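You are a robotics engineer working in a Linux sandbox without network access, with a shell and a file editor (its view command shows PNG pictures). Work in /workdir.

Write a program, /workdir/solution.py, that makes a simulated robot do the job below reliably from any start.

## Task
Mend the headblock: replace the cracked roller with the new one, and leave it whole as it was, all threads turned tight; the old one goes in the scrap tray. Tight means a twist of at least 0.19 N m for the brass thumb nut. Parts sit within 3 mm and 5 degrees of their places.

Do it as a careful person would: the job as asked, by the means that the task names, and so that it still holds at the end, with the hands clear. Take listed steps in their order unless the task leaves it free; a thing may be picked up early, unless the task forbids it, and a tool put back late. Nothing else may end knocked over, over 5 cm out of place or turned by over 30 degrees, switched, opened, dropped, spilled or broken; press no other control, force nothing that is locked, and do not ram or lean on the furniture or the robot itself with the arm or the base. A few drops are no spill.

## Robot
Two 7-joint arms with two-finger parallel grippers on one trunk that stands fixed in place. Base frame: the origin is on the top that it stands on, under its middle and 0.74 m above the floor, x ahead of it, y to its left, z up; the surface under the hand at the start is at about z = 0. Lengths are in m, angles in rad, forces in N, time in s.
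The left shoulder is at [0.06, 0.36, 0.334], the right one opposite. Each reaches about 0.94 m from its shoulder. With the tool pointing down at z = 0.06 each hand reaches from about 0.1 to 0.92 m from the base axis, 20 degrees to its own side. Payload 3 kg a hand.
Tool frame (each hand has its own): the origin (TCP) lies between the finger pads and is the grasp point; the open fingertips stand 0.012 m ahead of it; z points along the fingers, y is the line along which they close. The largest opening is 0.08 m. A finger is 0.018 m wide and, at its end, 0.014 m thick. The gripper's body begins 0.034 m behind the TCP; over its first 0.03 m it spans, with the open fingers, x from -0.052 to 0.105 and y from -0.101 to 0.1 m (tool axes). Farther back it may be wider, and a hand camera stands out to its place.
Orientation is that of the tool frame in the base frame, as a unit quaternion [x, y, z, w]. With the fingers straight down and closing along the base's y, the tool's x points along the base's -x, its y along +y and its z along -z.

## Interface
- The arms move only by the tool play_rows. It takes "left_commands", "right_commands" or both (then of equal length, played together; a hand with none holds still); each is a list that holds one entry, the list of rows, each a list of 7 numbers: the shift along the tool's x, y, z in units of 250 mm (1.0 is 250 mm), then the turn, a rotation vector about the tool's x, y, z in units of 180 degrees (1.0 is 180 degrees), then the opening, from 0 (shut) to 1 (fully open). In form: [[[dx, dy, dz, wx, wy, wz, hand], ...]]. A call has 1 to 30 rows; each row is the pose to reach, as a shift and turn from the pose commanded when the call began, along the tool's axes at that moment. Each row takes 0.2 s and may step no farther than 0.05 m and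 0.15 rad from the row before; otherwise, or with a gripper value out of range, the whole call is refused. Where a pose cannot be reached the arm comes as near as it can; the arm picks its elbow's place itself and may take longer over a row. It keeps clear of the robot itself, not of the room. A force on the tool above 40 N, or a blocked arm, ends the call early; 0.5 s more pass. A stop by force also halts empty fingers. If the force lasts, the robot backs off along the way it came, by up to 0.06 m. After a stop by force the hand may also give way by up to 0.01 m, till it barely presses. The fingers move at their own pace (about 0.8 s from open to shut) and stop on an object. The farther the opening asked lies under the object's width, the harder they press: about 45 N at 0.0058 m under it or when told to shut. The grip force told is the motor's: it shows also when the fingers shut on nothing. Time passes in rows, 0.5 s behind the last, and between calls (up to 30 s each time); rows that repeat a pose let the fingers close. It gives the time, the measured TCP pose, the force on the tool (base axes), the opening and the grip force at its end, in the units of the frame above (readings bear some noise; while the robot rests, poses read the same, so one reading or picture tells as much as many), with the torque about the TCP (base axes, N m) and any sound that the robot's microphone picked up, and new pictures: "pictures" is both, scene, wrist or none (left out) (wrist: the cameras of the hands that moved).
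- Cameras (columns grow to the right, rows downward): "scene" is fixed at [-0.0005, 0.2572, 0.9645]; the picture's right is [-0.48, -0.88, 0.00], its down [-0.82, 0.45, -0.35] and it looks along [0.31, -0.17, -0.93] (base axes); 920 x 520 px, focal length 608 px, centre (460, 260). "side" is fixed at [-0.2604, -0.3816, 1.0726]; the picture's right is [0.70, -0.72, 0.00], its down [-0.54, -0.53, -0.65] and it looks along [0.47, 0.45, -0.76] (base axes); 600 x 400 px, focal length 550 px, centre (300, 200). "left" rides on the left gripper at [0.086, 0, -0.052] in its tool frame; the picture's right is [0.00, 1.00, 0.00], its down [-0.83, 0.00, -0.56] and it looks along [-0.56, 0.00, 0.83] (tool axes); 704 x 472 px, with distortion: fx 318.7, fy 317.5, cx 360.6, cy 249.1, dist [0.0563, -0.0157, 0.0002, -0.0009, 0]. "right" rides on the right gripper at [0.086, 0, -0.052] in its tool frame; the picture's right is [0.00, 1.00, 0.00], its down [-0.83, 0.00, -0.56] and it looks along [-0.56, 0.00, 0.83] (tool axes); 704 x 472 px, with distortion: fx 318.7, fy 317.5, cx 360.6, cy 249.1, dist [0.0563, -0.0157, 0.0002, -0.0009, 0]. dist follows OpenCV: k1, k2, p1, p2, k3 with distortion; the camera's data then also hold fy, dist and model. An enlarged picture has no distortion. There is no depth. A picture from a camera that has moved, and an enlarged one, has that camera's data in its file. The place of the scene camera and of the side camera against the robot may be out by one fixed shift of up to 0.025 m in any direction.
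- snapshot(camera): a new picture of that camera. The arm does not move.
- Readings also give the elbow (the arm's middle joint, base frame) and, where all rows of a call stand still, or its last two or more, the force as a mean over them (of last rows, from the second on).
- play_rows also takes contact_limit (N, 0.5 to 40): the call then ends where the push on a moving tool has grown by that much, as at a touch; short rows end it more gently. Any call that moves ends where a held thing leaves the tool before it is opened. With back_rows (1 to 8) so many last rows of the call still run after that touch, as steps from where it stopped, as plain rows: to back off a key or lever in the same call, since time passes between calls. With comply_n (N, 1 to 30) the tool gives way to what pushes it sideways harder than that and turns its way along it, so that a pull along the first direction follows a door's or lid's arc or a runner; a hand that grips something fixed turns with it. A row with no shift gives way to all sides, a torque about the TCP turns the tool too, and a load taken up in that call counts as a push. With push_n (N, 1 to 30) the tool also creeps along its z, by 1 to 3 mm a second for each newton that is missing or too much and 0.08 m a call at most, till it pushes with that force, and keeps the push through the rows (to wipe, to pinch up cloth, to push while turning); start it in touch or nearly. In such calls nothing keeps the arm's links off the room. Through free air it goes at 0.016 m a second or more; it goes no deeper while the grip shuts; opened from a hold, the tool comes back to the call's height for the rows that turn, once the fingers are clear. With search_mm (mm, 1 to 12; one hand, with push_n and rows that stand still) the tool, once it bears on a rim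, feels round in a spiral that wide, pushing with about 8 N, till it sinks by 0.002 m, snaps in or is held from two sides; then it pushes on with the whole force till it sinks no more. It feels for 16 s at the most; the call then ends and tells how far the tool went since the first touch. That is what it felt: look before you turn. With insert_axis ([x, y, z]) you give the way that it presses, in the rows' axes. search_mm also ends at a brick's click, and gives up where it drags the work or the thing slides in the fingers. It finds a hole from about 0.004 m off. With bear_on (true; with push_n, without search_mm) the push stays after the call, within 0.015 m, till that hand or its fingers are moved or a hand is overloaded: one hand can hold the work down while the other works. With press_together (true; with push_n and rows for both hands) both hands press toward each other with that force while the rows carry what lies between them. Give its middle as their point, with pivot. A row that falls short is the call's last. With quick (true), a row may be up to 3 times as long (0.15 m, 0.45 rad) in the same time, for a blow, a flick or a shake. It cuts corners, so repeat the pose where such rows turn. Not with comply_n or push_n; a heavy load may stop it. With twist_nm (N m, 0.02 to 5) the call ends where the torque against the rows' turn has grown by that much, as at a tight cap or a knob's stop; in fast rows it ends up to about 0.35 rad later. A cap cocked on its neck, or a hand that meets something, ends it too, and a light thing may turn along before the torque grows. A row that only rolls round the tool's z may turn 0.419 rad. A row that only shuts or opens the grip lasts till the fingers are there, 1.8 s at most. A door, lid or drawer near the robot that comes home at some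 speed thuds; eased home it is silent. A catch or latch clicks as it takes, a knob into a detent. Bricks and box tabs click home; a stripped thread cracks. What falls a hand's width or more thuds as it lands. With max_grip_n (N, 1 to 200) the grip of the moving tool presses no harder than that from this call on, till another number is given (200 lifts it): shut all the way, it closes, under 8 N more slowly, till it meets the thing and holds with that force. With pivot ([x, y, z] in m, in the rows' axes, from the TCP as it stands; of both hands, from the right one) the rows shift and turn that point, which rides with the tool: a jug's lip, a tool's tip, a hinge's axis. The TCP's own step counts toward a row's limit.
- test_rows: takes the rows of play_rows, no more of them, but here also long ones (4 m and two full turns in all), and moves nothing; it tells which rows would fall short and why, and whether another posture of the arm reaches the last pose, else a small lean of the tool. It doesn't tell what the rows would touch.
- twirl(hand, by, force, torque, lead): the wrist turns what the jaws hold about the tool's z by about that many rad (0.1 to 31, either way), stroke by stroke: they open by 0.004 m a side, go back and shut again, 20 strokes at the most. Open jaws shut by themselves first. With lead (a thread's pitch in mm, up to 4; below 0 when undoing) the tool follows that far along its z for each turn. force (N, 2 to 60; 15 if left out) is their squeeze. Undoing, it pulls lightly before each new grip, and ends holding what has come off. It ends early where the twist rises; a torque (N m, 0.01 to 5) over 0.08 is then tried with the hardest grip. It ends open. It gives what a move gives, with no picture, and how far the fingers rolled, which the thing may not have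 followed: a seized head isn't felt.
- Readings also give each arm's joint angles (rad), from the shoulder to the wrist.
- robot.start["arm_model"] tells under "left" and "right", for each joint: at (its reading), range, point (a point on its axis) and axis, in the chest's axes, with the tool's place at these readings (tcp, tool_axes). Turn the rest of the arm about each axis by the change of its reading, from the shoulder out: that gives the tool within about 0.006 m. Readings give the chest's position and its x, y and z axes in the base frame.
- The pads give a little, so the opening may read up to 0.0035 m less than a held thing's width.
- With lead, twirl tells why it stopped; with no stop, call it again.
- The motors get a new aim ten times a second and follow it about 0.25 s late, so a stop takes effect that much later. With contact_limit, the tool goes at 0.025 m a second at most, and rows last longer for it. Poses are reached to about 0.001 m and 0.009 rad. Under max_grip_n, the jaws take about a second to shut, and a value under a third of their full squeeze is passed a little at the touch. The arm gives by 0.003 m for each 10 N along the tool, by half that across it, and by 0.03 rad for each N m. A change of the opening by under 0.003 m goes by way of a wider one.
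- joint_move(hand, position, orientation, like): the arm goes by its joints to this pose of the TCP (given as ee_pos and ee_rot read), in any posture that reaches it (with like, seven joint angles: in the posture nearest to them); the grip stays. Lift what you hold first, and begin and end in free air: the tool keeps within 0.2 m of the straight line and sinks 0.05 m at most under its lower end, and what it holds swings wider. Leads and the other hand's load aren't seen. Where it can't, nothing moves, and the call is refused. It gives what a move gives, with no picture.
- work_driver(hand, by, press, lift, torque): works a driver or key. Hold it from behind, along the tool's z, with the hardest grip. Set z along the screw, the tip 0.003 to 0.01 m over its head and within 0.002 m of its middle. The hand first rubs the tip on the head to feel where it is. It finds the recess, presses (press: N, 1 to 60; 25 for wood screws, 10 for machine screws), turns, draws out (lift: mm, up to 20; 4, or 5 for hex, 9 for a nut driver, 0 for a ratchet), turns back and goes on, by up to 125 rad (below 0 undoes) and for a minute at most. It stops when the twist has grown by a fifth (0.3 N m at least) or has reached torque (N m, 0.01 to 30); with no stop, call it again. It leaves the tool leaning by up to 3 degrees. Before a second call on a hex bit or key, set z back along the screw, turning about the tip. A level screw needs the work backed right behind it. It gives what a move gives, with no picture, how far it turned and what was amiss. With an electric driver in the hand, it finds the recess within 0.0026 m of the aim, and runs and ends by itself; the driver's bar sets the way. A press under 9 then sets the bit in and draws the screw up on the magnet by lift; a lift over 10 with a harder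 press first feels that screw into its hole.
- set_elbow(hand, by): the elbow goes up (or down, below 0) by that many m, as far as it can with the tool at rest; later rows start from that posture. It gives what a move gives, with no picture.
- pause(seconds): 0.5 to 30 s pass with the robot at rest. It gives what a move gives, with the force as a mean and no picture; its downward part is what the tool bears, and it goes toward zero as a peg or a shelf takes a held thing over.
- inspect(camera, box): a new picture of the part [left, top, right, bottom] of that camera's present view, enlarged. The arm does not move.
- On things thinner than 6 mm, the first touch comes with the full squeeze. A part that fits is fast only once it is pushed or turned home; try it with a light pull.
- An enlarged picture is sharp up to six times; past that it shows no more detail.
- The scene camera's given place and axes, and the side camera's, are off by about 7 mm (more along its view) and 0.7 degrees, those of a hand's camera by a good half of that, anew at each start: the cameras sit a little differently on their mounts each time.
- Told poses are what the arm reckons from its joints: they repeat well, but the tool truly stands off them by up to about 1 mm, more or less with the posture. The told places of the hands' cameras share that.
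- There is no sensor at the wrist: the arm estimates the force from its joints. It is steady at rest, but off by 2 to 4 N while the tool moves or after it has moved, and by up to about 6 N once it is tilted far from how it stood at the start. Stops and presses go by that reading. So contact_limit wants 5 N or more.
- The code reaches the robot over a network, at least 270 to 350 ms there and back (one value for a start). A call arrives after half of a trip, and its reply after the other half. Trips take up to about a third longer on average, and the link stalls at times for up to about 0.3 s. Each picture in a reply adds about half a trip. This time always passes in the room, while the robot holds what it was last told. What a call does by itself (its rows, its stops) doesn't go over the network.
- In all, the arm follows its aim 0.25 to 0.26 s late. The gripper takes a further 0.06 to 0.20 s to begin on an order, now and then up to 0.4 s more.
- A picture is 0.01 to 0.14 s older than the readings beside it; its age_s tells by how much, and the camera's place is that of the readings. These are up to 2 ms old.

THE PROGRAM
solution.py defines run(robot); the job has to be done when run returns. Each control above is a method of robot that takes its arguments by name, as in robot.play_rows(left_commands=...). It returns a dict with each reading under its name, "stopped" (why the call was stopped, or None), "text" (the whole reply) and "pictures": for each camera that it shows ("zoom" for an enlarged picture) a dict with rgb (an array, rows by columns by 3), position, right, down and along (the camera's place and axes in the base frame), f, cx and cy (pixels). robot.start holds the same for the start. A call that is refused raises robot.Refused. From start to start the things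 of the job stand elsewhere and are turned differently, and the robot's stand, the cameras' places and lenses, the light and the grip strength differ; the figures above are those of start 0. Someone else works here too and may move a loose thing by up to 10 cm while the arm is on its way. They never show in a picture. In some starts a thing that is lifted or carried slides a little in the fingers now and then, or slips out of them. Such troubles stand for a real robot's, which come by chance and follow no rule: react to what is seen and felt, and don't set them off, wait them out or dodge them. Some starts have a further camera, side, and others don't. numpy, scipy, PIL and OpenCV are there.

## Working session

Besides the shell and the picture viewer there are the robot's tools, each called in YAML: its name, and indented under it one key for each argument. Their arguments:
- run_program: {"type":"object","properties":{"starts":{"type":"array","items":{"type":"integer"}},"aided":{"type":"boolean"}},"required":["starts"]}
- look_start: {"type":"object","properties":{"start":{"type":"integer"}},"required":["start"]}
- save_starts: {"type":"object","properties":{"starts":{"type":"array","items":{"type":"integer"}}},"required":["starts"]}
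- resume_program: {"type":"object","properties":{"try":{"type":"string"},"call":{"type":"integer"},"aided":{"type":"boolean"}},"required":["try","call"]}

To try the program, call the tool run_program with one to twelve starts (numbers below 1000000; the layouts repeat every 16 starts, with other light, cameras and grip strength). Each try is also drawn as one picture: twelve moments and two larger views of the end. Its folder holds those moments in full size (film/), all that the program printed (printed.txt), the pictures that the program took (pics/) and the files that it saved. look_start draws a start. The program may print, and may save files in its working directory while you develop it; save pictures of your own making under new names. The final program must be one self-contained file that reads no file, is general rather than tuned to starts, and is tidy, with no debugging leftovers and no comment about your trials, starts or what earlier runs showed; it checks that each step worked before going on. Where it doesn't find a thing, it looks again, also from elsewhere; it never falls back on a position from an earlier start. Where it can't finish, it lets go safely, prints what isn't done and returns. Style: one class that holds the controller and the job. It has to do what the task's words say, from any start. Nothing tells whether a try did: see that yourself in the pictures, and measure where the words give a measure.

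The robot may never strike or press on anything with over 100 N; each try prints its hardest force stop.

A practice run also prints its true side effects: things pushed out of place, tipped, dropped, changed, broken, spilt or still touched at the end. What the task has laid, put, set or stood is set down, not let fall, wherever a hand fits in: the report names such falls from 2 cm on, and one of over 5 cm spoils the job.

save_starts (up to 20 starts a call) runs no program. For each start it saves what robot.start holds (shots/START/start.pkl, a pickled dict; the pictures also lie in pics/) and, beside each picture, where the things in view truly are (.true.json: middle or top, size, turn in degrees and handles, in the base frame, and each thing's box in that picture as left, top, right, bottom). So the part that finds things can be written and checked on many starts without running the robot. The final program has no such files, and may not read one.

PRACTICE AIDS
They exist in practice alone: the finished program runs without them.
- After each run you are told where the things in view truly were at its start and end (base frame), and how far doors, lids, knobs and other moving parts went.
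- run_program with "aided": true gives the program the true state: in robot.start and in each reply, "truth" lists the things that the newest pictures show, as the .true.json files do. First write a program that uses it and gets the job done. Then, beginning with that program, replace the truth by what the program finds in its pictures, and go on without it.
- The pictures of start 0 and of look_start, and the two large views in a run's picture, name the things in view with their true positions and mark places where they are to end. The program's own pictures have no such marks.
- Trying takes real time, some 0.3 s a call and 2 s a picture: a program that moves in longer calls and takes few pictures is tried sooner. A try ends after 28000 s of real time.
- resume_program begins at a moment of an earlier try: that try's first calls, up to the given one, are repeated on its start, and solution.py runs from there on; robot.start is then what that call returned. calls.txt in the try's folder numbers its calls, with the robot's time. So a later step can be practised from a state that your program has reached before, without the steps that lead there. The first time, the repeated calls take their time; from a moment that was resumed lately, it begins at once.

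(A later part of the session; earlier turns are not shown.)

```bash
cd /workdir && sed -n 250,536p dev/d_job.py
```

```text
        """Goes down to the goal, or a little beyond, till it touches; tells how far above the goal it ended."""
        self.shift(goal.at - beyond * UP, goal.axes, step, touching=True, contact_limit=6)
        gap = self.measured().at[2] - goal.at[2]
        self.note('lower', 'gap %.1f' % (gap * 1e3), 'off', ((self.measured().at - goal.at)[:2] * 1e3).round(1), self.reading('wrist_force'))  # dev
        return gap

    def grasp_pose(self, part, pose, yaw, lean=0.0):
        """Where the tool holds the part well, with the fingertips short of what the part lies on."""
        above = part.shape.half[2] if abs(pose.axes[2, 2]) > 0.88 else 0.004
        least = FINGERTIP + 0.002 + 0.005 * abs(lean) - depth_of(part.shape, pose.axes)
        return placed(pose.at + max(above + 0.0005, least) * UP, pointing_down(yaw, lean))

    def yaws_for(self, part, pose, on_seat):
        """The yaws of the hand at which its fingers fit around the part; the top of a tipped one is to face the camera."""
        if part is self.cover:
            return bearing_of(pose) + np.array([0, np.pi])
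        if part.shape is not NUT and on_seat:
            return bearing_of(self.block) + np.radians([55, 62, 70, 235, 242, 250])
        tilt, away = tilt_of(pose), np.arctan2(-pose.axes[1, 2], -pose.axes[0, 2])
        if 0.2 < tilt < np.pi - 0.2:
            either_way = tilt < 0.4 or part.shape is not NUT and tilt > 1.3
            return away + np.radians([0, -8, 8] + [180, 172, 188] * int(either_way))
        return bearing_of(self.block) + np.radians(np.arange(0, 360, 22.5))

    def approach(self, poses, part, height, strokes=0):
        """Travels to that height over one of the poses. With strokes (1: undoing, -1: doing up) the hand
        is given the widest swing that there is room for. Returns the pose and that swing."""
        tops = self.tops(*([] if part is self.held else [part]))
        opening = 2 * part.shape.half[1] + 0.012 if self.held or self.openings[self.hand] else 0.0
        if strokes:
            tops = tops[~over(tops, BLOCK, self.block)]
        if part.seated or part is self.held:
            tops = tops[apart(tops, self.seat_of(part).at) > 0.008]
        ranked = []
        for eighths in (6, 5, 4, 3, 2, 1) if strokes else (0,):
            turns = strokes * np.arange(1, 2 * eighths + 1) * np.pi / 8
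            sequences = [[raised(pose, height), raised(pose, 0.03), pose] + [placed(pose.at, spun(turn) @ pose.axes) for turn in turns]
                         for pose in poses]
            costs = [0.001 * abs(wrapped(yaw_of(pose.axes) - yaw_of(self.aim.axes))) + 0.08 * abs(lean_of(pose.axes))
                     + 0.002 * (6 - eighths) for pose in poses]
            plans = self.plans(sequences, costs, tops, opening)
            for plan in plans:
                plan.swing = eighths * np.pi / 4
            ranked = sorted(ranked + plans[:2 if strokes else 6], key=lambda plan: -plan.score)
            if eighths < 2 or len(ranked) > 3 and min(ranked[0].margin, ranked[0].room) > 0.012:
                with suppress(NoWay):
                    plan = self.go(ranked, self.tops())
                    return plan.poses[2], plan.swing
                ranked = []
        raise NoWay(f'the arm finds no way to the {part.name}')

    def draw_out(self, part):
        """Presses the shut fingers on a part that they can't get around, and draws it to where there is more room."""
        def room(way):
            return sum(things.query((outline + share * way)[:, :2])[0].min() for share in (0.3, 0.6, 1))

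        pose, tops, depth = part.pose, self.tops(part), depth_of(part.shape, part.pose.axes)
        things, outline = cKDTree(tops[tops[:, 2] > pose.at[2] - depth + 0.004, :2]), carried(pose, part.shape.tops)
        way = max((0.03 * heading(angle) for angle in np.radians(np.arange(0, 360, 15))), key=room)
        self.bumps, self.openings[self.hand] = self.bumps[:0], 0.0
        press, _ = self.approach([placed(pose.at + (depth + FINGERTIP) * UP, pointing_down(yaw, lean)) for lean in LEANS
                                  for yaw in bearing_of(pose) + np.radians(np.arange(0, 360, 30))], part, 0.03)
        self.lower(press, 2 * depth, 0.003)
        self.play(glide(self.aim, placed(self.aim.at + way, self.aim.axes), 0.003), touching=True, push_n=6)
        self.aims[self.hand] = self.measured()
        self.shift(self.aim.at + 0.04 * UP, step=0.01)
        part.pose = placed(pose.at + way, pose.axes)

    def close_in(self, part, strokes):
        """Brings the open hand just over the part, wherever it is now.
        Returns the part's pose, the pose to grasp it in and the hand's swing there."""
        opening = 2 * part.shape.half[1] + (0.011 if part is self.old_roller and part.seated else 0.016)
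        for _ in range(5):
            planned, self.openings[self.hand] = self.pose_of(part), opening
            grasps = [self.grasp_pose(part, planned, yaw, lean) for lean in (LEANS[:1] if part.seated else LEANS)
                      for yaw in self.yaws_for(part, planned, part.seated)]
            grasp, swing = self.approach(grasps, part, 0.12, strokes)
            views = [self.look()]
            if not self.find(part, views):
                self.search(part)
                continue
            pose, lean = self.pose_of(part), lean_of(grasp.axes)
            turn = wrapped(bearing_of(pose) - bearing_of(planned)) * (part.seated or part is self.cover)
            if apart(pose.at, planned.at) > 0.012 or abs(turn) > 0.15:
                continue
            if not part.seated and hand_margin(grasp, opening - 0.004, self.known_tops(part)) < -0.001:
                self.draw_out(part)
                continue
            yaw = yaw_of(grasp.axes) + turn
            hover = raised(self.grasp_pose(part, pose, yaw, lean), 0.04)
            self.shift(hover.at, hover.axes)
            views.append(self.look())
            found = self.measure(part, views, 0.002)
            self.note('fetch', part.name, 'q %.2f' % found.quality, found.at, (found.at - pose.at) * 1e3, self.true(part, found))  # dev
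            if fit(views[1:], part.shape, found, np.zeros(6), rounds=1).quality > 0.35 and found.quality > 0.45:
                yaw += wrapped(bearing_of(found) - yaw, np.pi) * (part is self.cover)
                return found, self.grasp_pose(part, found, yaw, lean), swing
        part.pose, part.seated, part.lost = self.pose_of(part), False, True
        raise Trouble(f'the {part.name} is not where it seemed to be')

    def fetch(self, part, strokes=0):
        """Finds the part and shuts the fingers on it. Returns the swing that the hand has there."""
        found, grasp, swing = self.close_in(part, strokes)
        self.shift(grasp.at + 0.033 * UP, grasp.axes)
        if self.lower(grasp) > 0.0018 and self.lower(grasp) > 0.0018:
            tips = [(0, side * (self.reading('gripper_width') / 2 + 0.007), FINGERTIP) for side in (-1, 1)]
            self.bumps = np.vstack([self.bumps, carried(self.measured(), tips)])
            raise Trouble(f'the fingers meet something beside the {part.name}')
        self.shut_jaws(HARD_GRIP if strokes > 0 else FIRM_GRIP)
        if not self.holds(part):
            raise Trouble(f'the fingers missed the {part.name}')
        yaw = yaw_of(grasp.axes)
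        tipped = np.arctan2(found.axes[:, 2] @ heading(yaw), found.axes[2, 2])
        other_end = part is self.cover and abs(wrapped(bearing_of(found) - yaw)) > np.pi / 2
        part.pose = placed(found.at, spun(yaw) @ turned([0, tipped, 0]) @ spun(np.pi * other_end))
        self.held, self.grip = part, within(placed(self.measured().at, grasp.axes), part.pose)
        self.bumps = self.bumps[:0]
        self.grip.at[1] = 0.0
        return swing

    def lift(self):
        """Takes the held part up, slowly and feeling, as it may be on a pin."""
        part, start = self.held, self.aim.at
        was_seated, part.seated = part.seated, False
        if not any(self.shift(start + 0.028 * UP, step=0.005, touching=True, contact_limit=9) for _ in range(2)):
            self.lower(placed(start, self.aim.axes))
            self.release()
            part.seated = was_seated
            raise Trouble(f'the {part.name} sticks')

    def tool_for(self, pose):
        """The pose of the tool that brings the held part to the given one."""
        axes = pose.axes @ self.grip.axes.T
        return placed(pose.at - axes @ self.grip.at, axes)

    def resting(self, point, yaw, lean):
        """The pose of the tool at which the held part touches down on the point, as upright as the hand can lean it."""
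        shape, top = self.held.shape, self.grip.axes[:, 2]
        righting = wrapped(np.arctan2(top[0], -top[2]) - 0.35, 2 * np.pi if shape is NUT else np.pi) + 0.35
        axes = pointing_down(yaw, np.clip(righting + lean, -0.3, 0.75)) @ self.grip.axes
        tool = self.tool_for(placed(point + depth_of(shape, axes) * UP, axes))
        tips = carried(tool, [(x, 0, FINGERTIP) for x in (-0.009, 0.009)])
        return raised(tool, max(point[2] + 0.0005 - tips[:, 2].min(), 0))

    def release(self, by=0.012):
        part, self.held = self.held, None
        pose = joined(self.measured(), self.grip)
        part.pose, part.lost = placed(pose.at, spun(bearing_of(pose))), tilt_of(pose) > 0.5
        self.open_jaws(2 * part.shape.half[1] + by)

    def free_places(self, shape):
        """Bare places near the headblock with room for the hand: (point, yaw, cost). The best one is kept for the cover."""
        feet = [disc(0.1, 0.1, *arm.points[0, :2]) for arm in self.arms.values()] + [disc(0.07, 0.1)]
        tops = np.vstack([self.tops()] + feet)
        if self.cover.seated and shape is not COVER:
            for point, yaw, _ in sorted(self.free_places(COVER), key=lambda place: place[2])[:1]:
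                tops = np.vstack([tops, carried(placed(point, spun(yaw)), slab(0.094, 0.045, 0.01))])
        things, tall_things = cKDTree(tops[:, :2]), cKDTree(tops[tops[:, 2] > 0.035, :2])
        points = ROOM[10:54:2, 16:96:2, 0].reshape(-1, 3)
        shoulders = [apart(points, self.arms[hand].points[0]) for hand in (self.hand, OTHER[self.hand])]
        awkward = 0.03 * apart(points, self.block.at) + (0.2, 0.06) @ np.maximum(ROOM_TO_GRASP - np.array(shoulders), 0)
        spine = [(share * (shape.half[0] - shape.half[1]), 0, 0) for share in np.linspace(-1, 1, 7)]
        spine += [(0, side * 0.02, 0) for side in (-1, 1)]
        body = [(0, -0.06, 0), (0, 0, 0), (0, 0.06, 0), (-0.06, 0, 0)]
        places = []
        for yaw in np.radians(np.arange(0, 360, 30)):
            room, hand_room = (tree.query((points[:, None] + offsets @ spun(yaw).T)[..., :2])[0].min(1) - radius
                               for tree, offsets, radius in ((things, spine, shape.half[1]), (tall_things, body, 0.055)))
            costs = awkward + 0.5 * np.maximum(0.03 - room, 0) + 0.5 * np.maximum(0.02 - hand_room, 0)
            costs[room < 0.008] = np.inf
            for _ in range(8):
                best = costs.argmin()
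                if np.isfinite(costs[best]):
                    places.append((points[best], yaw, costs[best]))
                costs[apart(points, points[best]) < 0.05] = np.inf
        return places

    def put_down(self, places, costs, shade):
        """Sets the held part down at the best of the places (point, yaw, lean), if the ground there shows that shade.
        Tells whether it did; a place that is not free is noted as taken."""
        shape, tops = self.held.shape, self.tops()
        rests = [self.resting(*place) for place in places]
        costs = [cost + 0.001 * abs(wrapped(place[1] - yaw_of(self.aim.axes))) for place, cost in zip(places, costs)]
        plans = self.plans([[raised(rest, 0.04), raised(rest, 0.004)] for rest in rests], costs, tops, 2 * shape.half[1] + 0.012)
        place = places[self.go(plans, tops).index]
        spot = placed(place[0], spun(place[1]))
        ground = carried(spot, slab(shape.half[0] + 0.004, shape.half[1] + 0.004, 0))
        for _ in range(3 if shows(self.look(), ground, shade) else 0):
            rest = self.resting(*place)
            self.shift(rest.at + 0.016 * UP, rest.axes)
            if self.lower(rest, 0.004, 0.003) < 0.003:
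                self.release()
                self.shift(self.aim.at + 0.05 * UP)
                return True
            self.look()
        self.shift(at_height(self.aim.at, self.resting(*place).at[2] + 0.04))
        self.empty[over(ROOM[:, :, 0], shape, spot, 0.01), :2] = False
        return False

    def set_aside(self):
        part = self.held
        for _ in range(4):
            places = self.free_places(part.shape)
            if places and self.put_down([(point, yaw, 0.0) for point, yaw, _ in places], [cost for _, _, cost in places], 'table'):
                return
        raise Trouble(f'there is no room for the {part.name}')

    def turn_over(self):
        """Passes the held part to the other hand, which takes it from the opposite side."""
        part, holder, posture = self.held, self.hand, np.array([0.9, -0.25, -0.5, 2.42, 1.7, 1.2, -0.7])
        self.shift(at_height(self.aim.at, 0.45))
        self.look()
        sideways = pointing_down(-self.arm.side * np.pi / 2, np.pi / 2) @ spun(-self.arm.side * np.pi / 4)
        if self.swing(placed([0.47, 0.0, 0.47], sideways), posture):
            pose, (beside, turn) = joined(self.measured(), self.grip), (0.03, 0.0) if part is self.cover else (0.0, np.pi / 2)
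            take = min((joined(pose, placed((beside, 0, part.shape.half[2]), pointing_down(turn + way))) for way in (0, np.pi)),
                       key=lambda tool: tool.axes[0, 0])
            self.hand, self.held = OTHER[holder], None
            with suppress(Trouble):
                self.open_jaws(2 * part.shape.half[1] + 0.018)
                if self.swing(backed(take, 0.12), posture) and self.shift(backed(take, 0.03).at, take.axes) \
                        and self.shift(take.at, take.axes, 0.005, touching=True, contact_limit=8):
                    self.shut_jaws(FIRM_GRIP)
                    if self.holds(part):
                        holder, self.grip = self.hand, within(self.measured(), pose)
            self.note('handover', holder, self.reading('gripper_width'), self.reading('wrist_force'))  # dev
            self.hand = OTHER[holder]
            with suppress(Trouble):
                self.open_jaws(2 * part.shape.half[1] + 0.018)
                self.shift(backed(self.aim, 0.12).at, step=0.02)
                self.change_hands()
            self.hand, self.held = holder, part
        self.look()

    def recover(self, part):
        """Finds a part that was lost. Unless it has come to rest in its place, it is stood upright on the table."""
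        for _ in range(5):
            views = self.look_around(part.pose.at)
            if not self.find_fallen(part, views, part.pose.at, 0.15):
                self.search(part)
                continue
            off = part.pose.at - carried(self.block, part.seat)
            self.note('fallen', part.name, part.pose.at, 'tilt %.0f' % np.degrees(tilt_of(part.pose)), self.true(part, part.pose))  # dev
            if np.hypot(*off[:2]) < 0.004 and off[2] < 0.0028 + THREAD * (part.shape is NUT) and tilt_of(part.pose) < 0.1:
                part.seated, part.proud = True, np.clip(off[2], 0, THREAD) * (part.shape is NUT)
            if part.seated or self.stands_well(part) or part is self.old_roller and self.in_scrap_tray():
                part.lost = False
            else:
                upside_down = tilt_of(part.pose) > 2.3
                if upside_down and OTHER[self.hand] not in self.calibrated:
                    self.change_hands()
                    self.calibrate_camera()
                self.choose_hand((part.pose.at, ROOM_TO_GRASP))
                self.fetch(part)
                self.lift()
                if upside_down:
                    self.turn_over()
                self.set_aside()
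            if not part.lost:
                return
        raise Trouble(f'the {part.name} does not stand upright')

    # ------------------------------------------------------------ threads

    def roll(self, turn, rise, **limits):
        """Turns the hand slowly about its own axis, anticlockwise from above; tells whether it got all the way."""
        count = int(np.ceil(abs(turn) / 0.16))
        poses = [joined(self.aim, placed([0, 0, -share * rise], spun(-share * turn))) for share in np.arange(1, count + 1) / count]
        whole = self.play(poses, touching=True, **limits)
        if 'force' in (self.state['stopped'] or ''):
            raise Trouble('the arm met something')
        return whole

    def regrip(self, turn, axis):
        """Lets go of the nut, turns the hand by that much about the stud's axis and takes the nut again."""
        nut, count = self.held, int(np.ceil(abs(turn) / 0.3))
        start = self.grasp_pose(nut, placed(at_height(axis, NUT_SEAT + nut.proud), np.eye(3)), yaw_of(self.aim.axes))
        poses = [placed(start.at, spun(share * turn) @ start.axes) for share in np.arange(count + 1) / count]
        self.play([self.aim] + poses + [poses[-1]] * 2, [0.037] * (count + 3) + [0.0], touching=True)
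        self.note('regrip', self.reading('gripper_width'), self.measured().at, self.reading('wrist_force'), self.reading('wrist_torque')[2])  # dev
        if not self.holds(nut):
            raise Trouble('the fingers lost the nut')

    def proud_of(self, nut):
        """How far the nut in the fingers stands above its seat: as reckoned, unless it is plainly seen otherwise."""
        seen = joined(self.measured(), self.grip).at[2] - NUT_SEAT
        self.note('proud', seen * 1e3, nut.proud * 1e3)  # dev
```

```bash
cd /workdir && cat dev/c_motion.py; cat dev/xb.py dev/x2.py dev/xp dev/off.py dev/e_dev.py
```

```text
# ---------------------------------------------------------------- the controller and the job

PITCH = 0.001
THREAD = 0.0058
LIGHT_GRIP, FIRM_GRIP, HARD_GRIP = 14, 38, 48
ROOM_TO_TURN, ROOM_TO_GRASP, ROOM_TO_LEAN = 0.42, 0.34, 0.3
LEANS = (0.0, -0.16, -0.32, -0.48, 0.32)
TABLE, TABLE_REACH = np.array([0.33, 0.03, 0.0]), (0.33, 0.55)
STATIONS = [((0.28, 0.05, 0.36), 0, 20), ((0.3, -0.15, 0.42), 90, 30), ((0.3, 0.12, 0.4), 90, 10)]
MORE_STATIONS = [((0.28, 0.2, 0.34), 45, 10), ((0.34, 0.05, 0.36), 170, 15), ((0.32, -0.18, 0.36), 10, 20)]
CALIBRATION_STATIONS = [(0, 0.21, 0), (0, 0.125, 0.025), (60, 0.15, 0), (120, 0.14, 0.01), (180, 0.125, 0.025), (180, 0.2, 0)]


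class Trouble(Exception):
    """A step could not be done."""


class NoWay(Trouble):
    """The robot can't bring the hand where it is wanted."""


def part(name, shape, seat, seated=True):
    """A part of the job. On its seat (in the headblock's frame) it may stand proud; off it, it has a pose or is lost."""
    return SimpleNamespace(name=name, shape=shape, seat=seat, seated=seated, proud=0.0, pose=None, lost=False)


class HeadblockMender:
    def __init__(self, robot):
        self.robot = robot
        self.state = robot.start
        self.arms = {hand: read_arm(robot.start, hand) for hand in SIDE}
        self.aims = {hand: self.measured(hand) for hand in SIDE}
        self.doubt = {hand: 1.0 for hand in SIDE}
        self.openings = {hand: FULL_OPENING for hand in SIDE}
        self.hand = 'right'
        self.mounts = {hand: np.zeros(6) for hand in SIDE}
        self.calibrated = set()
        self.shunned = None
        self.views = []
        self.bumps = np.zeros((0, 3))
        self.empty = np.zeros(ROOM.shape[:3], bool)
        self.block = self.leaflet = self.scrap_tray = self.spares_tray = None
        self.nuts = [part('nut', NUT, stud + NUT_SEAT * UP) for stud in STUDS]
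        self.cover = part('cover', COVER, COVER_SEAT * UP)
        self.old_roller = part('cracked roller', OLD_ROLLER, SPINDLE + ROLLER_SEAT * UP)
        self.new_roller = part('new roller', NEW_ROLLER, SPINDLE + ROLLER_SEAT * UP, seated=False)
        self.parts = self.nuts + [self.cover, self.old_roller, self.new_roller]
        self.cover_bearing = 0.0
        self.held = self.grip = self.squeeze = None

    # ------------------------------------------------------------ readings and rows

    def call(self, control, **arguments):
        try:
            reply = getattr(self.robot, control)(**arguments)
        except self.robot.Refused as refusal:
            raise NoWay(f'the robot refuses ({refusal})') from refusal
        if 'left_ee_pos' in reply:
            self.state = reply
        return reply

    def reading(self, name, hand=None):
        return np.array(self.state[f'{hand or self.hand}_{name}'])

    def measured(self, hand=None):
        return placed(self.reading('ee_pos', hand), Rotation.from_quat(self.reading('ee_rot', hand)).as_matrix())

    @property
    def aim(self):
        """The pose last commanded, which the rows of the next call start from."""
        return self.aims[self.hand]

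    @property
    def arm(self):
        return self.arms[self.hand]

    def rows(self, poses, openings):
        rows, last = [], np.zeros(3)
        for pose, opening in zip(poses, openings):
            turn = turn_between(self.aim.axes, pose.axes)
            the_long_way = turn * (1 - 2 * np.pi / max(np.linalg.norm(turn), 1e-6))
            last = turn if np.linalg.norm(turn - last) < np.pi else the_long_way
            rows.append([*((pose.at - self.aim.at) @ self.aim.axes / 0.25), *(last / np.pi), opening / FULL_OPENING])
        return [np.array(rows).tolist()]

    def play(self, poses, openings=None, touching=False, **limits):
        """Plays the poses; tells whether the tool got to the last one. A stop that no limit asked for is a trouble."""
        openings = openings or [self.openings[self.hand]] * len(poses)
        for first in range(0, len(poses), 30):
            batch, grips = poses[first:first + 30], openings[first:first + 30]
            start = self.aim
            reply = self.call('play_rows', **{f'{self.hand}_commands': self.rows(batch, grips)}, **limits)
            self.openings[self.hand] = grips[-1]
            end, now = batch[-1], self.measured()
            off = turn_between(end.axes, now.axes)
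            if reply['stopped'] or np.linalg.norm(now.at - end.at) > 0.005 or np.linalg.norm(off) > 0.05:
                self.note('stop', reply['stopped'], now.at, end.at, self.reading('wrist_force'))  # dev
                way = end.at - start.at
                if 'contact_limit' in limits and self.still_held():
                    now = placed(start.at + way * ((now.at - start.at) @ way) / (way @ way), end.axes)
                self.aims[self.hand], self.doubt[self.hand] = now, 1.0
                self.check_hold()
                if reply['stopped'] and not limits:
                    raise Trouble('the arm met something')
                return False
            self.doubt[self.hand] += 0.01 + (np.linalg.norm(end.at - start.at) / 0.2) ** 2
            gain = 0.0 if touching else self.doubt[self.hand] / (self.doubt[self.hand] + 1)
            self.doubt[self.hand] *= 1 - gain
            self.aims[self.hand] = placed(end.at + gain * (now.at - end.at), end.axes @ turned(min(gain, 0.25) * off))
            self.check_hold()
        return True

    def holds(self, part):
        return part.shape.widths[0] < self.reading('gripper_width') < part.shape.widths[1]

    def still_held(self):
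        return not self.held or self.reading('gripper_width') > self.held.shape.widths[0] - 0.003

    def check_hold(self):
        if not self.still_held():
            part, self.held = self.held, None
            part.lost = not part.seated
            part.pose = placed(at_height(self.aim.at, part.shape.half[2]), spun(bearing_of(part.pose)))
            raise Trouble(f'the {part.name} slipped out of the fingers')

    @property
    def load(self):
        """The held part as a box in the tool's frame."""
        if self.held:
            corners = carried(self.grip, corners_of(self.held.shape))
            return (*self.grip.at[:2], *np.ptp(corners, axis=0)[:2] / 2, corners[:, 2].max())
        return None

    def shift(self, point, axes=None, step=0.04, **limits):
        goal = placed(point, self.aim.axes if axes is None else axes)
        return self.play(glide(self.aim, goal, step), **limits)

    def open_jaws(self, opening):
        self.play([self.aim], [min(opening, FULL_OPENING)], touching=True)

    def shut_jaws(self, squeeze):
        if self.openings[self.hand] or squeeze != self.squeeze:
            self.squeeze = squeeze
            self.play([self.aim], [0.0], touching=True, max_grip_n=squeeze)
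            self.note('shut', squeeze, self.reading('gripper_width'), self.reading('finger_force'), self.reading('wrist_force'))  # dev

    def in_reach(self, poses):
        poses = poses[::-1][::int(np.ceil(len(poses) / 30))][::-1]
        rows = self.rows(poses, [self.openings[self.hand]] * len(poses))
        verdict = self.call('test_rows', **{f'{self.hand}_commands': rows})['text']
        if 'fall short' in verdict: self.note('refused', verdict[-260:])  # dev
        return 'fall short' not in verdict

    def swing(self, pose, posture):
        """Goes to the pose by the joints; tells whether the robot agreed to."""
        try:
            reply = self.call('joint_move', hand=self.hand, position=pose.at.tolist(), like=posture.tolist(),
                              orientation=Rotation.from_matrix(pose.axes).as_quat().tolist())
        except NoWay:
            return False
        there = not reply['stopped'] and np.linalg.norm(self.measured().at - pose.at) < 0.004
        self.aims[self.hand], self.doubt[self.hand] = pose if there else self.measured(), 0.5
        self.check_hold()
        if reply['stopped']:
            raise Trouble('the arm met something')
        return there

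    # ------------------------------------------------------------ planning and travel

    def other_balls(self):
        return arm_balls(self.arms[OTHER[self.hand]], self.reading('joint angles', OTHER[self.hand]))

    def follow(self, postures, sequences):
        """The postures after each pose of the sequences, and the least margin on each."""
        margins, visited, other = np.inf, [], self.other_balls()
        for poses in zip(*sequences):
            postures, miss = inverse(self.arm, postures, np.array([pose.at for pose in poses]),
                                     np.array([pose.axes for pose in poses]))
            margin = np.where(miss < 0.002, posture_margin(self.arm, postures, other), -0.05 - miss)
            margins = np.minimum(margins, margin)
            visited.append(postures)
        return visited, margins

    def plans(self, sequences, costs, tops, opening, wanted=0.015):
        """Ranks sequences of poses, best first, each with the posture that suits it."""
        swivels = np.array([-0.4, 0.0, 0.4, 0.8])
        repeated = [sequence for sequence in sequences for _ in swivels]
        seeds = [seed_posture(self.arm, sequence[0], swivel) for sequence in sequences for swivel in swivels]
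        visited, margins = self.follow(np.array(seeds), repeated)
        margins = margins.reshape(len(sequences), -1)
        scores = np.minimum(margins, 0.025) - 0.002 * np.abs(swivels - 0.3)
        found, tops = [], tops[tops[:, 2] > TRAY_FLOOR + 0.001]
        for index, (sequence, cost) in enumerate(zip(sequences, costs)):
            best = scores[index].argmax()
            if margins[index, best] < -0.012:
                continue
            room = min(hand_margin(pose, opening, tops, None if step else self.load) for step, pose in enumerate(sequence))
            found.append(SimpleNamespace(
                index=index, poses=sequence, posture=visited[0][index * len(swivels) + best], room=room,
                margin=margins[index, best], score=scores[index, best] + min(room, wanted) + 2 * min(room, 0) - cost))
        return sorted((plan for plan in found if plan.room > -0.02), key=lambda plan: -plan.score)

    def route(self, goal, sweep, tops):
        """Up, across and down to the goal, no higher than the things on the way ask for."""
        start, opening, load = self.aim, float(self.reading('gripper_width')), self.load
        for height in np.arange(min(start.at[2], goal.at[2]), 0.46, 0.015):
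            first, last = (placed(at_height(pose.at, max(height, pose.at[2])), pose.axes) for pose in (start, goal))
            if all(hand_margin(pose, opening, tops, load) > 0.02 for pose in glide(first, last, 0.015, 0.07, sweep)):
                break
        rise = glide(start, first) + [first] if first.at[2] > start.at[2] + 1e-4 else []
        sink = [last] + glide(last, goal) if last.at[2] > goal.at[2] + 1e-4 else []
        return rise + glide(first, last, sweep=sweep) + sink

    def travel(self, plan, tops):
        """Brings the hand to the plan's first pose, in a posture that can do the rest."""
        goal, posture = plan.poses[0], self.reading('joint angles')
        sweep = wrapped(yaw_of(goal.axes) - yaw_of(self.aim.axes))
        bearings = (plan.posture[0] + plan.posture[2]) - (posture[0] + posture[2])
        by_joints = self.arm.side * (bearings - (plan.posture[6] - posture[6]))
        sweep += 2 * np.pi * np.round((by_joints - sweep) / (2 * np.pi))
        path = self.route(goal, sweep, tops)
        rest = plan.poses[1:]
        start_margin = posture_margin(self.arm, posture, self.other_balls())[0]
        if self.follow(posture, [path + rest])[1][0] > min(plan.margin, start_margin, 0.012) - 0.004:
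            if self.in_reach(path + rest):
                return self.play(path)
        return self.change_posture(plan, tops) and (not rest or self.in_reach(rest))

    def change_posture(self, plan, tops):
        goal, opening = plan.poses[0], float(self.reading('gripper_width'))
        for height in np.arange(min(self.aim.at[2], goal.at[2]), 0.46, 0.03):
            ends = [placed(at_height(pose.at, max(height, pose.at[2])), pose.axes) for pose in (self.aim, goal)]
            first = inverse(self.arm, self.reading('joint angles'), ends[0].at, ends[0].axes)[0][0]
            last = inverse(self.arm, plan.posture, ends[1].at, ends[1].axes)[0][0]
            _, _, tcps, tools = forward(self.arm, np.linspace(first, last, 20))
            if min(hand_margin(placed(tcp, tool), opening, tops, self.load) for tcp, tool in zip(tcps, tools)) > 0.03 \
                    and tcps[:, 2].min() > 0.07:
                break
        if ends[0].at[2] > self.aim.at[2] + 1e-4:
            self.shift(ends[0].at)
        return self.swing(ends[1], last) and (ends[1].at[2] < goal.at[2] + 1e-4 or self.shift(goal.at, goal.axes))

    def go(self, plans, tops):
        """Travels to the start of the best plan that the robot can follow."""
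        for plan in plans[:6]:
            self.note('plan', plan.index, 'margin %.3f room %.3f' % (plan.margin, plan.room), plan.poses[-1].at, 'yaw %.0f lean %.2f' % (np.degrees(yaw_of(plan.poses[0].axes)), lean_of(plan.poses[0].axes)))  # dev
            if self.travel(plan, tops):
                return plan
        raise NoWay('the arm finds no way there')

    def park(self):
        """Folds the arm away, high up, with the flat of its shoulder toward the work."""
        posture = np.array([0.6, -0.1, -0.86, 1.75, -0.08, 1.45, -0.8])
        _, _, tcp, tool = forward(self.arm, posture)
        self.shift(at_height(self.aim.at, max(self.aim.at[2], 0.4)))
        self.swing(placed(tcp[0], tool[0]), posture)

    def change_hands(self):
        """Parks the working arm and brings the other one over the table."""
        self.park()
        self.hand = OTHER[self.hand]
        self.note('HAND', self.hand)  # dev
        ready = placed([0.36, -0.05 * self.arm.side, 0.4], pointing_down(self.arm.side * np.pi / 4))
        self.swing(ready, inverse(self.arm, seed_posture(self.arm, ready, 0.3), ready.at, ready.axes)[0][0])

    def ease(self, hand, places):
        """How well an arm lies for the places: (point, least distance from the shoulder that the work there wants)."""
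        distances = np.array([apart(point, self.arms[hand].points[0]) for point, _ in places])
        lack = min(0.0, *(distances - [least for _, least in places]), *(0.8 - distances))
        return lack + 0.015 * (hand == self.hand) - 0.2 * (hand == self.shunned)

def bare(robot,layout,hand='right',opening=0.0):
    import pickle
    m=HeadblockMender.__new__(HeadblockMender)
    st=pickle.load(open(f'/workdir/shots/{layout}/start.pkl','rb'))
    m.robot=robot; m.state=robot.start; m.hand=hand
    m.arms={h:read_arm(st,h) for h in SIDE}
    m.aims={h:m.measured(h) for h in SIDE}; m.openings={h:opening for h in SIDE}; m.held=None; m.doubt={h:1 for h in SIDE}
    np.set_printoptions(precision=2,suppress=True,linewidth=200)
    return m

def restore(robot,run,n):
    """the controller as it was at look n of a dev run (resume at the n-th snapshot call)"""
    import pickle
    S=[]
    with open(f'/workdir/runs/{run}/states.pkl','rb') as f:
        with suppress(EOFError):
            while True: S.append(pickle.load(f))
    st=[s for s in S if s['shot']==n][0]
    m=HeadblockMender.__new__(HeadblockMender); m.squeeze=None; m.bumps=np.zeros((0,3)); m.__dict__.update(st); m.robot=robot; m.views=[]
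    m.empty=np.unpackbits(st['empty'])[:ROOM[...,0].size].reshape(ROOM.shape[:3]).astype(bool)
    start=pickle.load(open(f'/workdir/shots/{int(run.split("start")[1])%16}/start.pkl','rb'))
    m.arms={h:read_arm(start,h) for h in SIDE}
    for p in m.parts: p.shape={'nut':NUT,'cover':COVER,'cracked roller':OLD_ROLLER,'new roller':NEW_ROLLER}[p.name]
    np.set_printoptions(precision=3,suppress=True,linewidth=200)
    return m

def drop_test(m,part,cases):
    """cases: (tag, function giving the point, lean)"""
    for tag,where,yaw,lean in cases:
        t0=m.state['time_s']; m.note('CASE',tag)
        def carry():
            m.choose_hand((m.pose_of(part).at,ROOM_TO_GRASP)); m.fetch(part); m.lift()
            point=where(); tops=m.tops()
            yaws=np.radians(np.arange(0,360,45)) if yaw is None else bearing_of(m.block)+yaw+np.array([0,np.pi])
            poses=[[placed(point-pointing_down(y,lean)@m.grip.at,pointing_down(y,lean))] for y in yaws]
            m.go(m.plans(poses,[0.001*abs(wrapped(y-yaw_of(m.aim.axes))) for y in yaws],tops,0.05),tops)
            with suppress(Trouble):
                w=float(m.reading('gripper_width'))+0.005
                m.play([m.aim]*6,[w]*4+[0.0]*2,touching=True)
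                m.play([m.aim]*2,[0.0]*2,touching=True)
            m.let_go()
        if not m.attempt('carry',carry): break
        t1=m.state['time_s']
        m.survey(); m.find_block(m.views,0.25)
        ok=m.attempt('recover',lambda:None)
        m.look()
        print(tag,'OK' if ok else 'FAILED','%.0f+%.0f s'%(t1-t0,m.state['time_s']-t1),'seated' if part.seated else part.pose.at,m.true(part,m.pose_of(part)),flush=True)
        if not ok: break
def run(robot):
    m=restore(robot,'035_start201',37)
    m.find(m.new_roller,[m.look()])
    print(m.attempt('put the new roller on',m.put_on,m.new_roller))
#!/bin/bash
cd /workdir; python3 dev/build.py >/dev/null; cat solution.py dev/xb.py dev/x2.py > tmp/s.py; cp tmp/s.py solution.py
# offline controller from a recorded state
exec(open('/workdir/dev/lib.py').read())
exec(compile(open('/workdir/solution.py').read(),'solution.py','exec'))
def mender(run,n,layout=None):
    S=states('/workdir/runs/'+run); st=[s for s in S if s['shot']==n][0]
    m=HeadblockMender.__new__(HeadblockMender); m.__dict__.update(st)
    m.empty=np.unpackbits(st['empty'])[:ROOM[...,0].size].reshape(ROOM.shape[:3]).astype(bool)
    lay=int(run.split('start')[1])%16
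    start=pickle.load(open(f'/workdir/shots/{lay}/start.pkl','rb'))
    m.arms={h:read_arm(start,h) for h in SIDE}
    for p in m.parts: p.shape={'nut':NUT,'cover':COVER,'cracked roller':OLD_ROLLER,'new roller':NEW_ROLLER}[p.name]
    m.note=lambda *a: print(*a); m.record=lambda: None
    return m
def plot(m,extra=(),size=1.0):
    im=np.full((int(700*size),int(1100*size),3),255,np.uint8)
    px=lambda p:(int((0.58-p[1])*1000*size),int((0.66-p[0])*1000*size))
    for p in m.tops(): c=int(max(0,220-p[2]*2500)); cv2.circle(im,px(p),max(1,int(3*size)),(c,c,c),-1)
    for a in m.arms.values(): cv2.circle(im,px(a.points[0]),int(100*size),(255,0,0),1)
    for pts,col in extra: cv2.polylines(im,[np.array([px(p) for p in pts])],True,col,1)
    return im

    def note(self, *what):  # dev
        np.set_printoptions(precision=4, suppress=True, linewidth=200)  # dev
        with open('log.txt', 'a') as log:  # dev
            print('%.1f' % self.state['time_s'], *what, file=log)  # dev

    def record(self):  # dev
        import pickle  # dev
        keep = {key: value for key, value in self.__dict__.items() if key not in ('robot', 'views', 'state', 'arms')}  # dev
        keep['empty'] = np.packbits(self.empty)  # dev
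        keep['state'] = {key: value for key, value in self.state.items() if key not in ('pictures', 'arm_model', 'text')}  # dev
        with open('states.pkl', 'ab') as out:  # dev
            pickle.dump(keep, out)  # dev

    def true(self, part, pose):  # dev
        things = [thing for thing in self.state.get('truth', []) if thing['name'].endswith(part.name) and 'centre' in thing]  # dev
        return 'true off %s' % (1e3 * min((pose.at - thing['centre'] for thing in things), key=np.linalg.norm)).round(1) if things else ''  # dev
```

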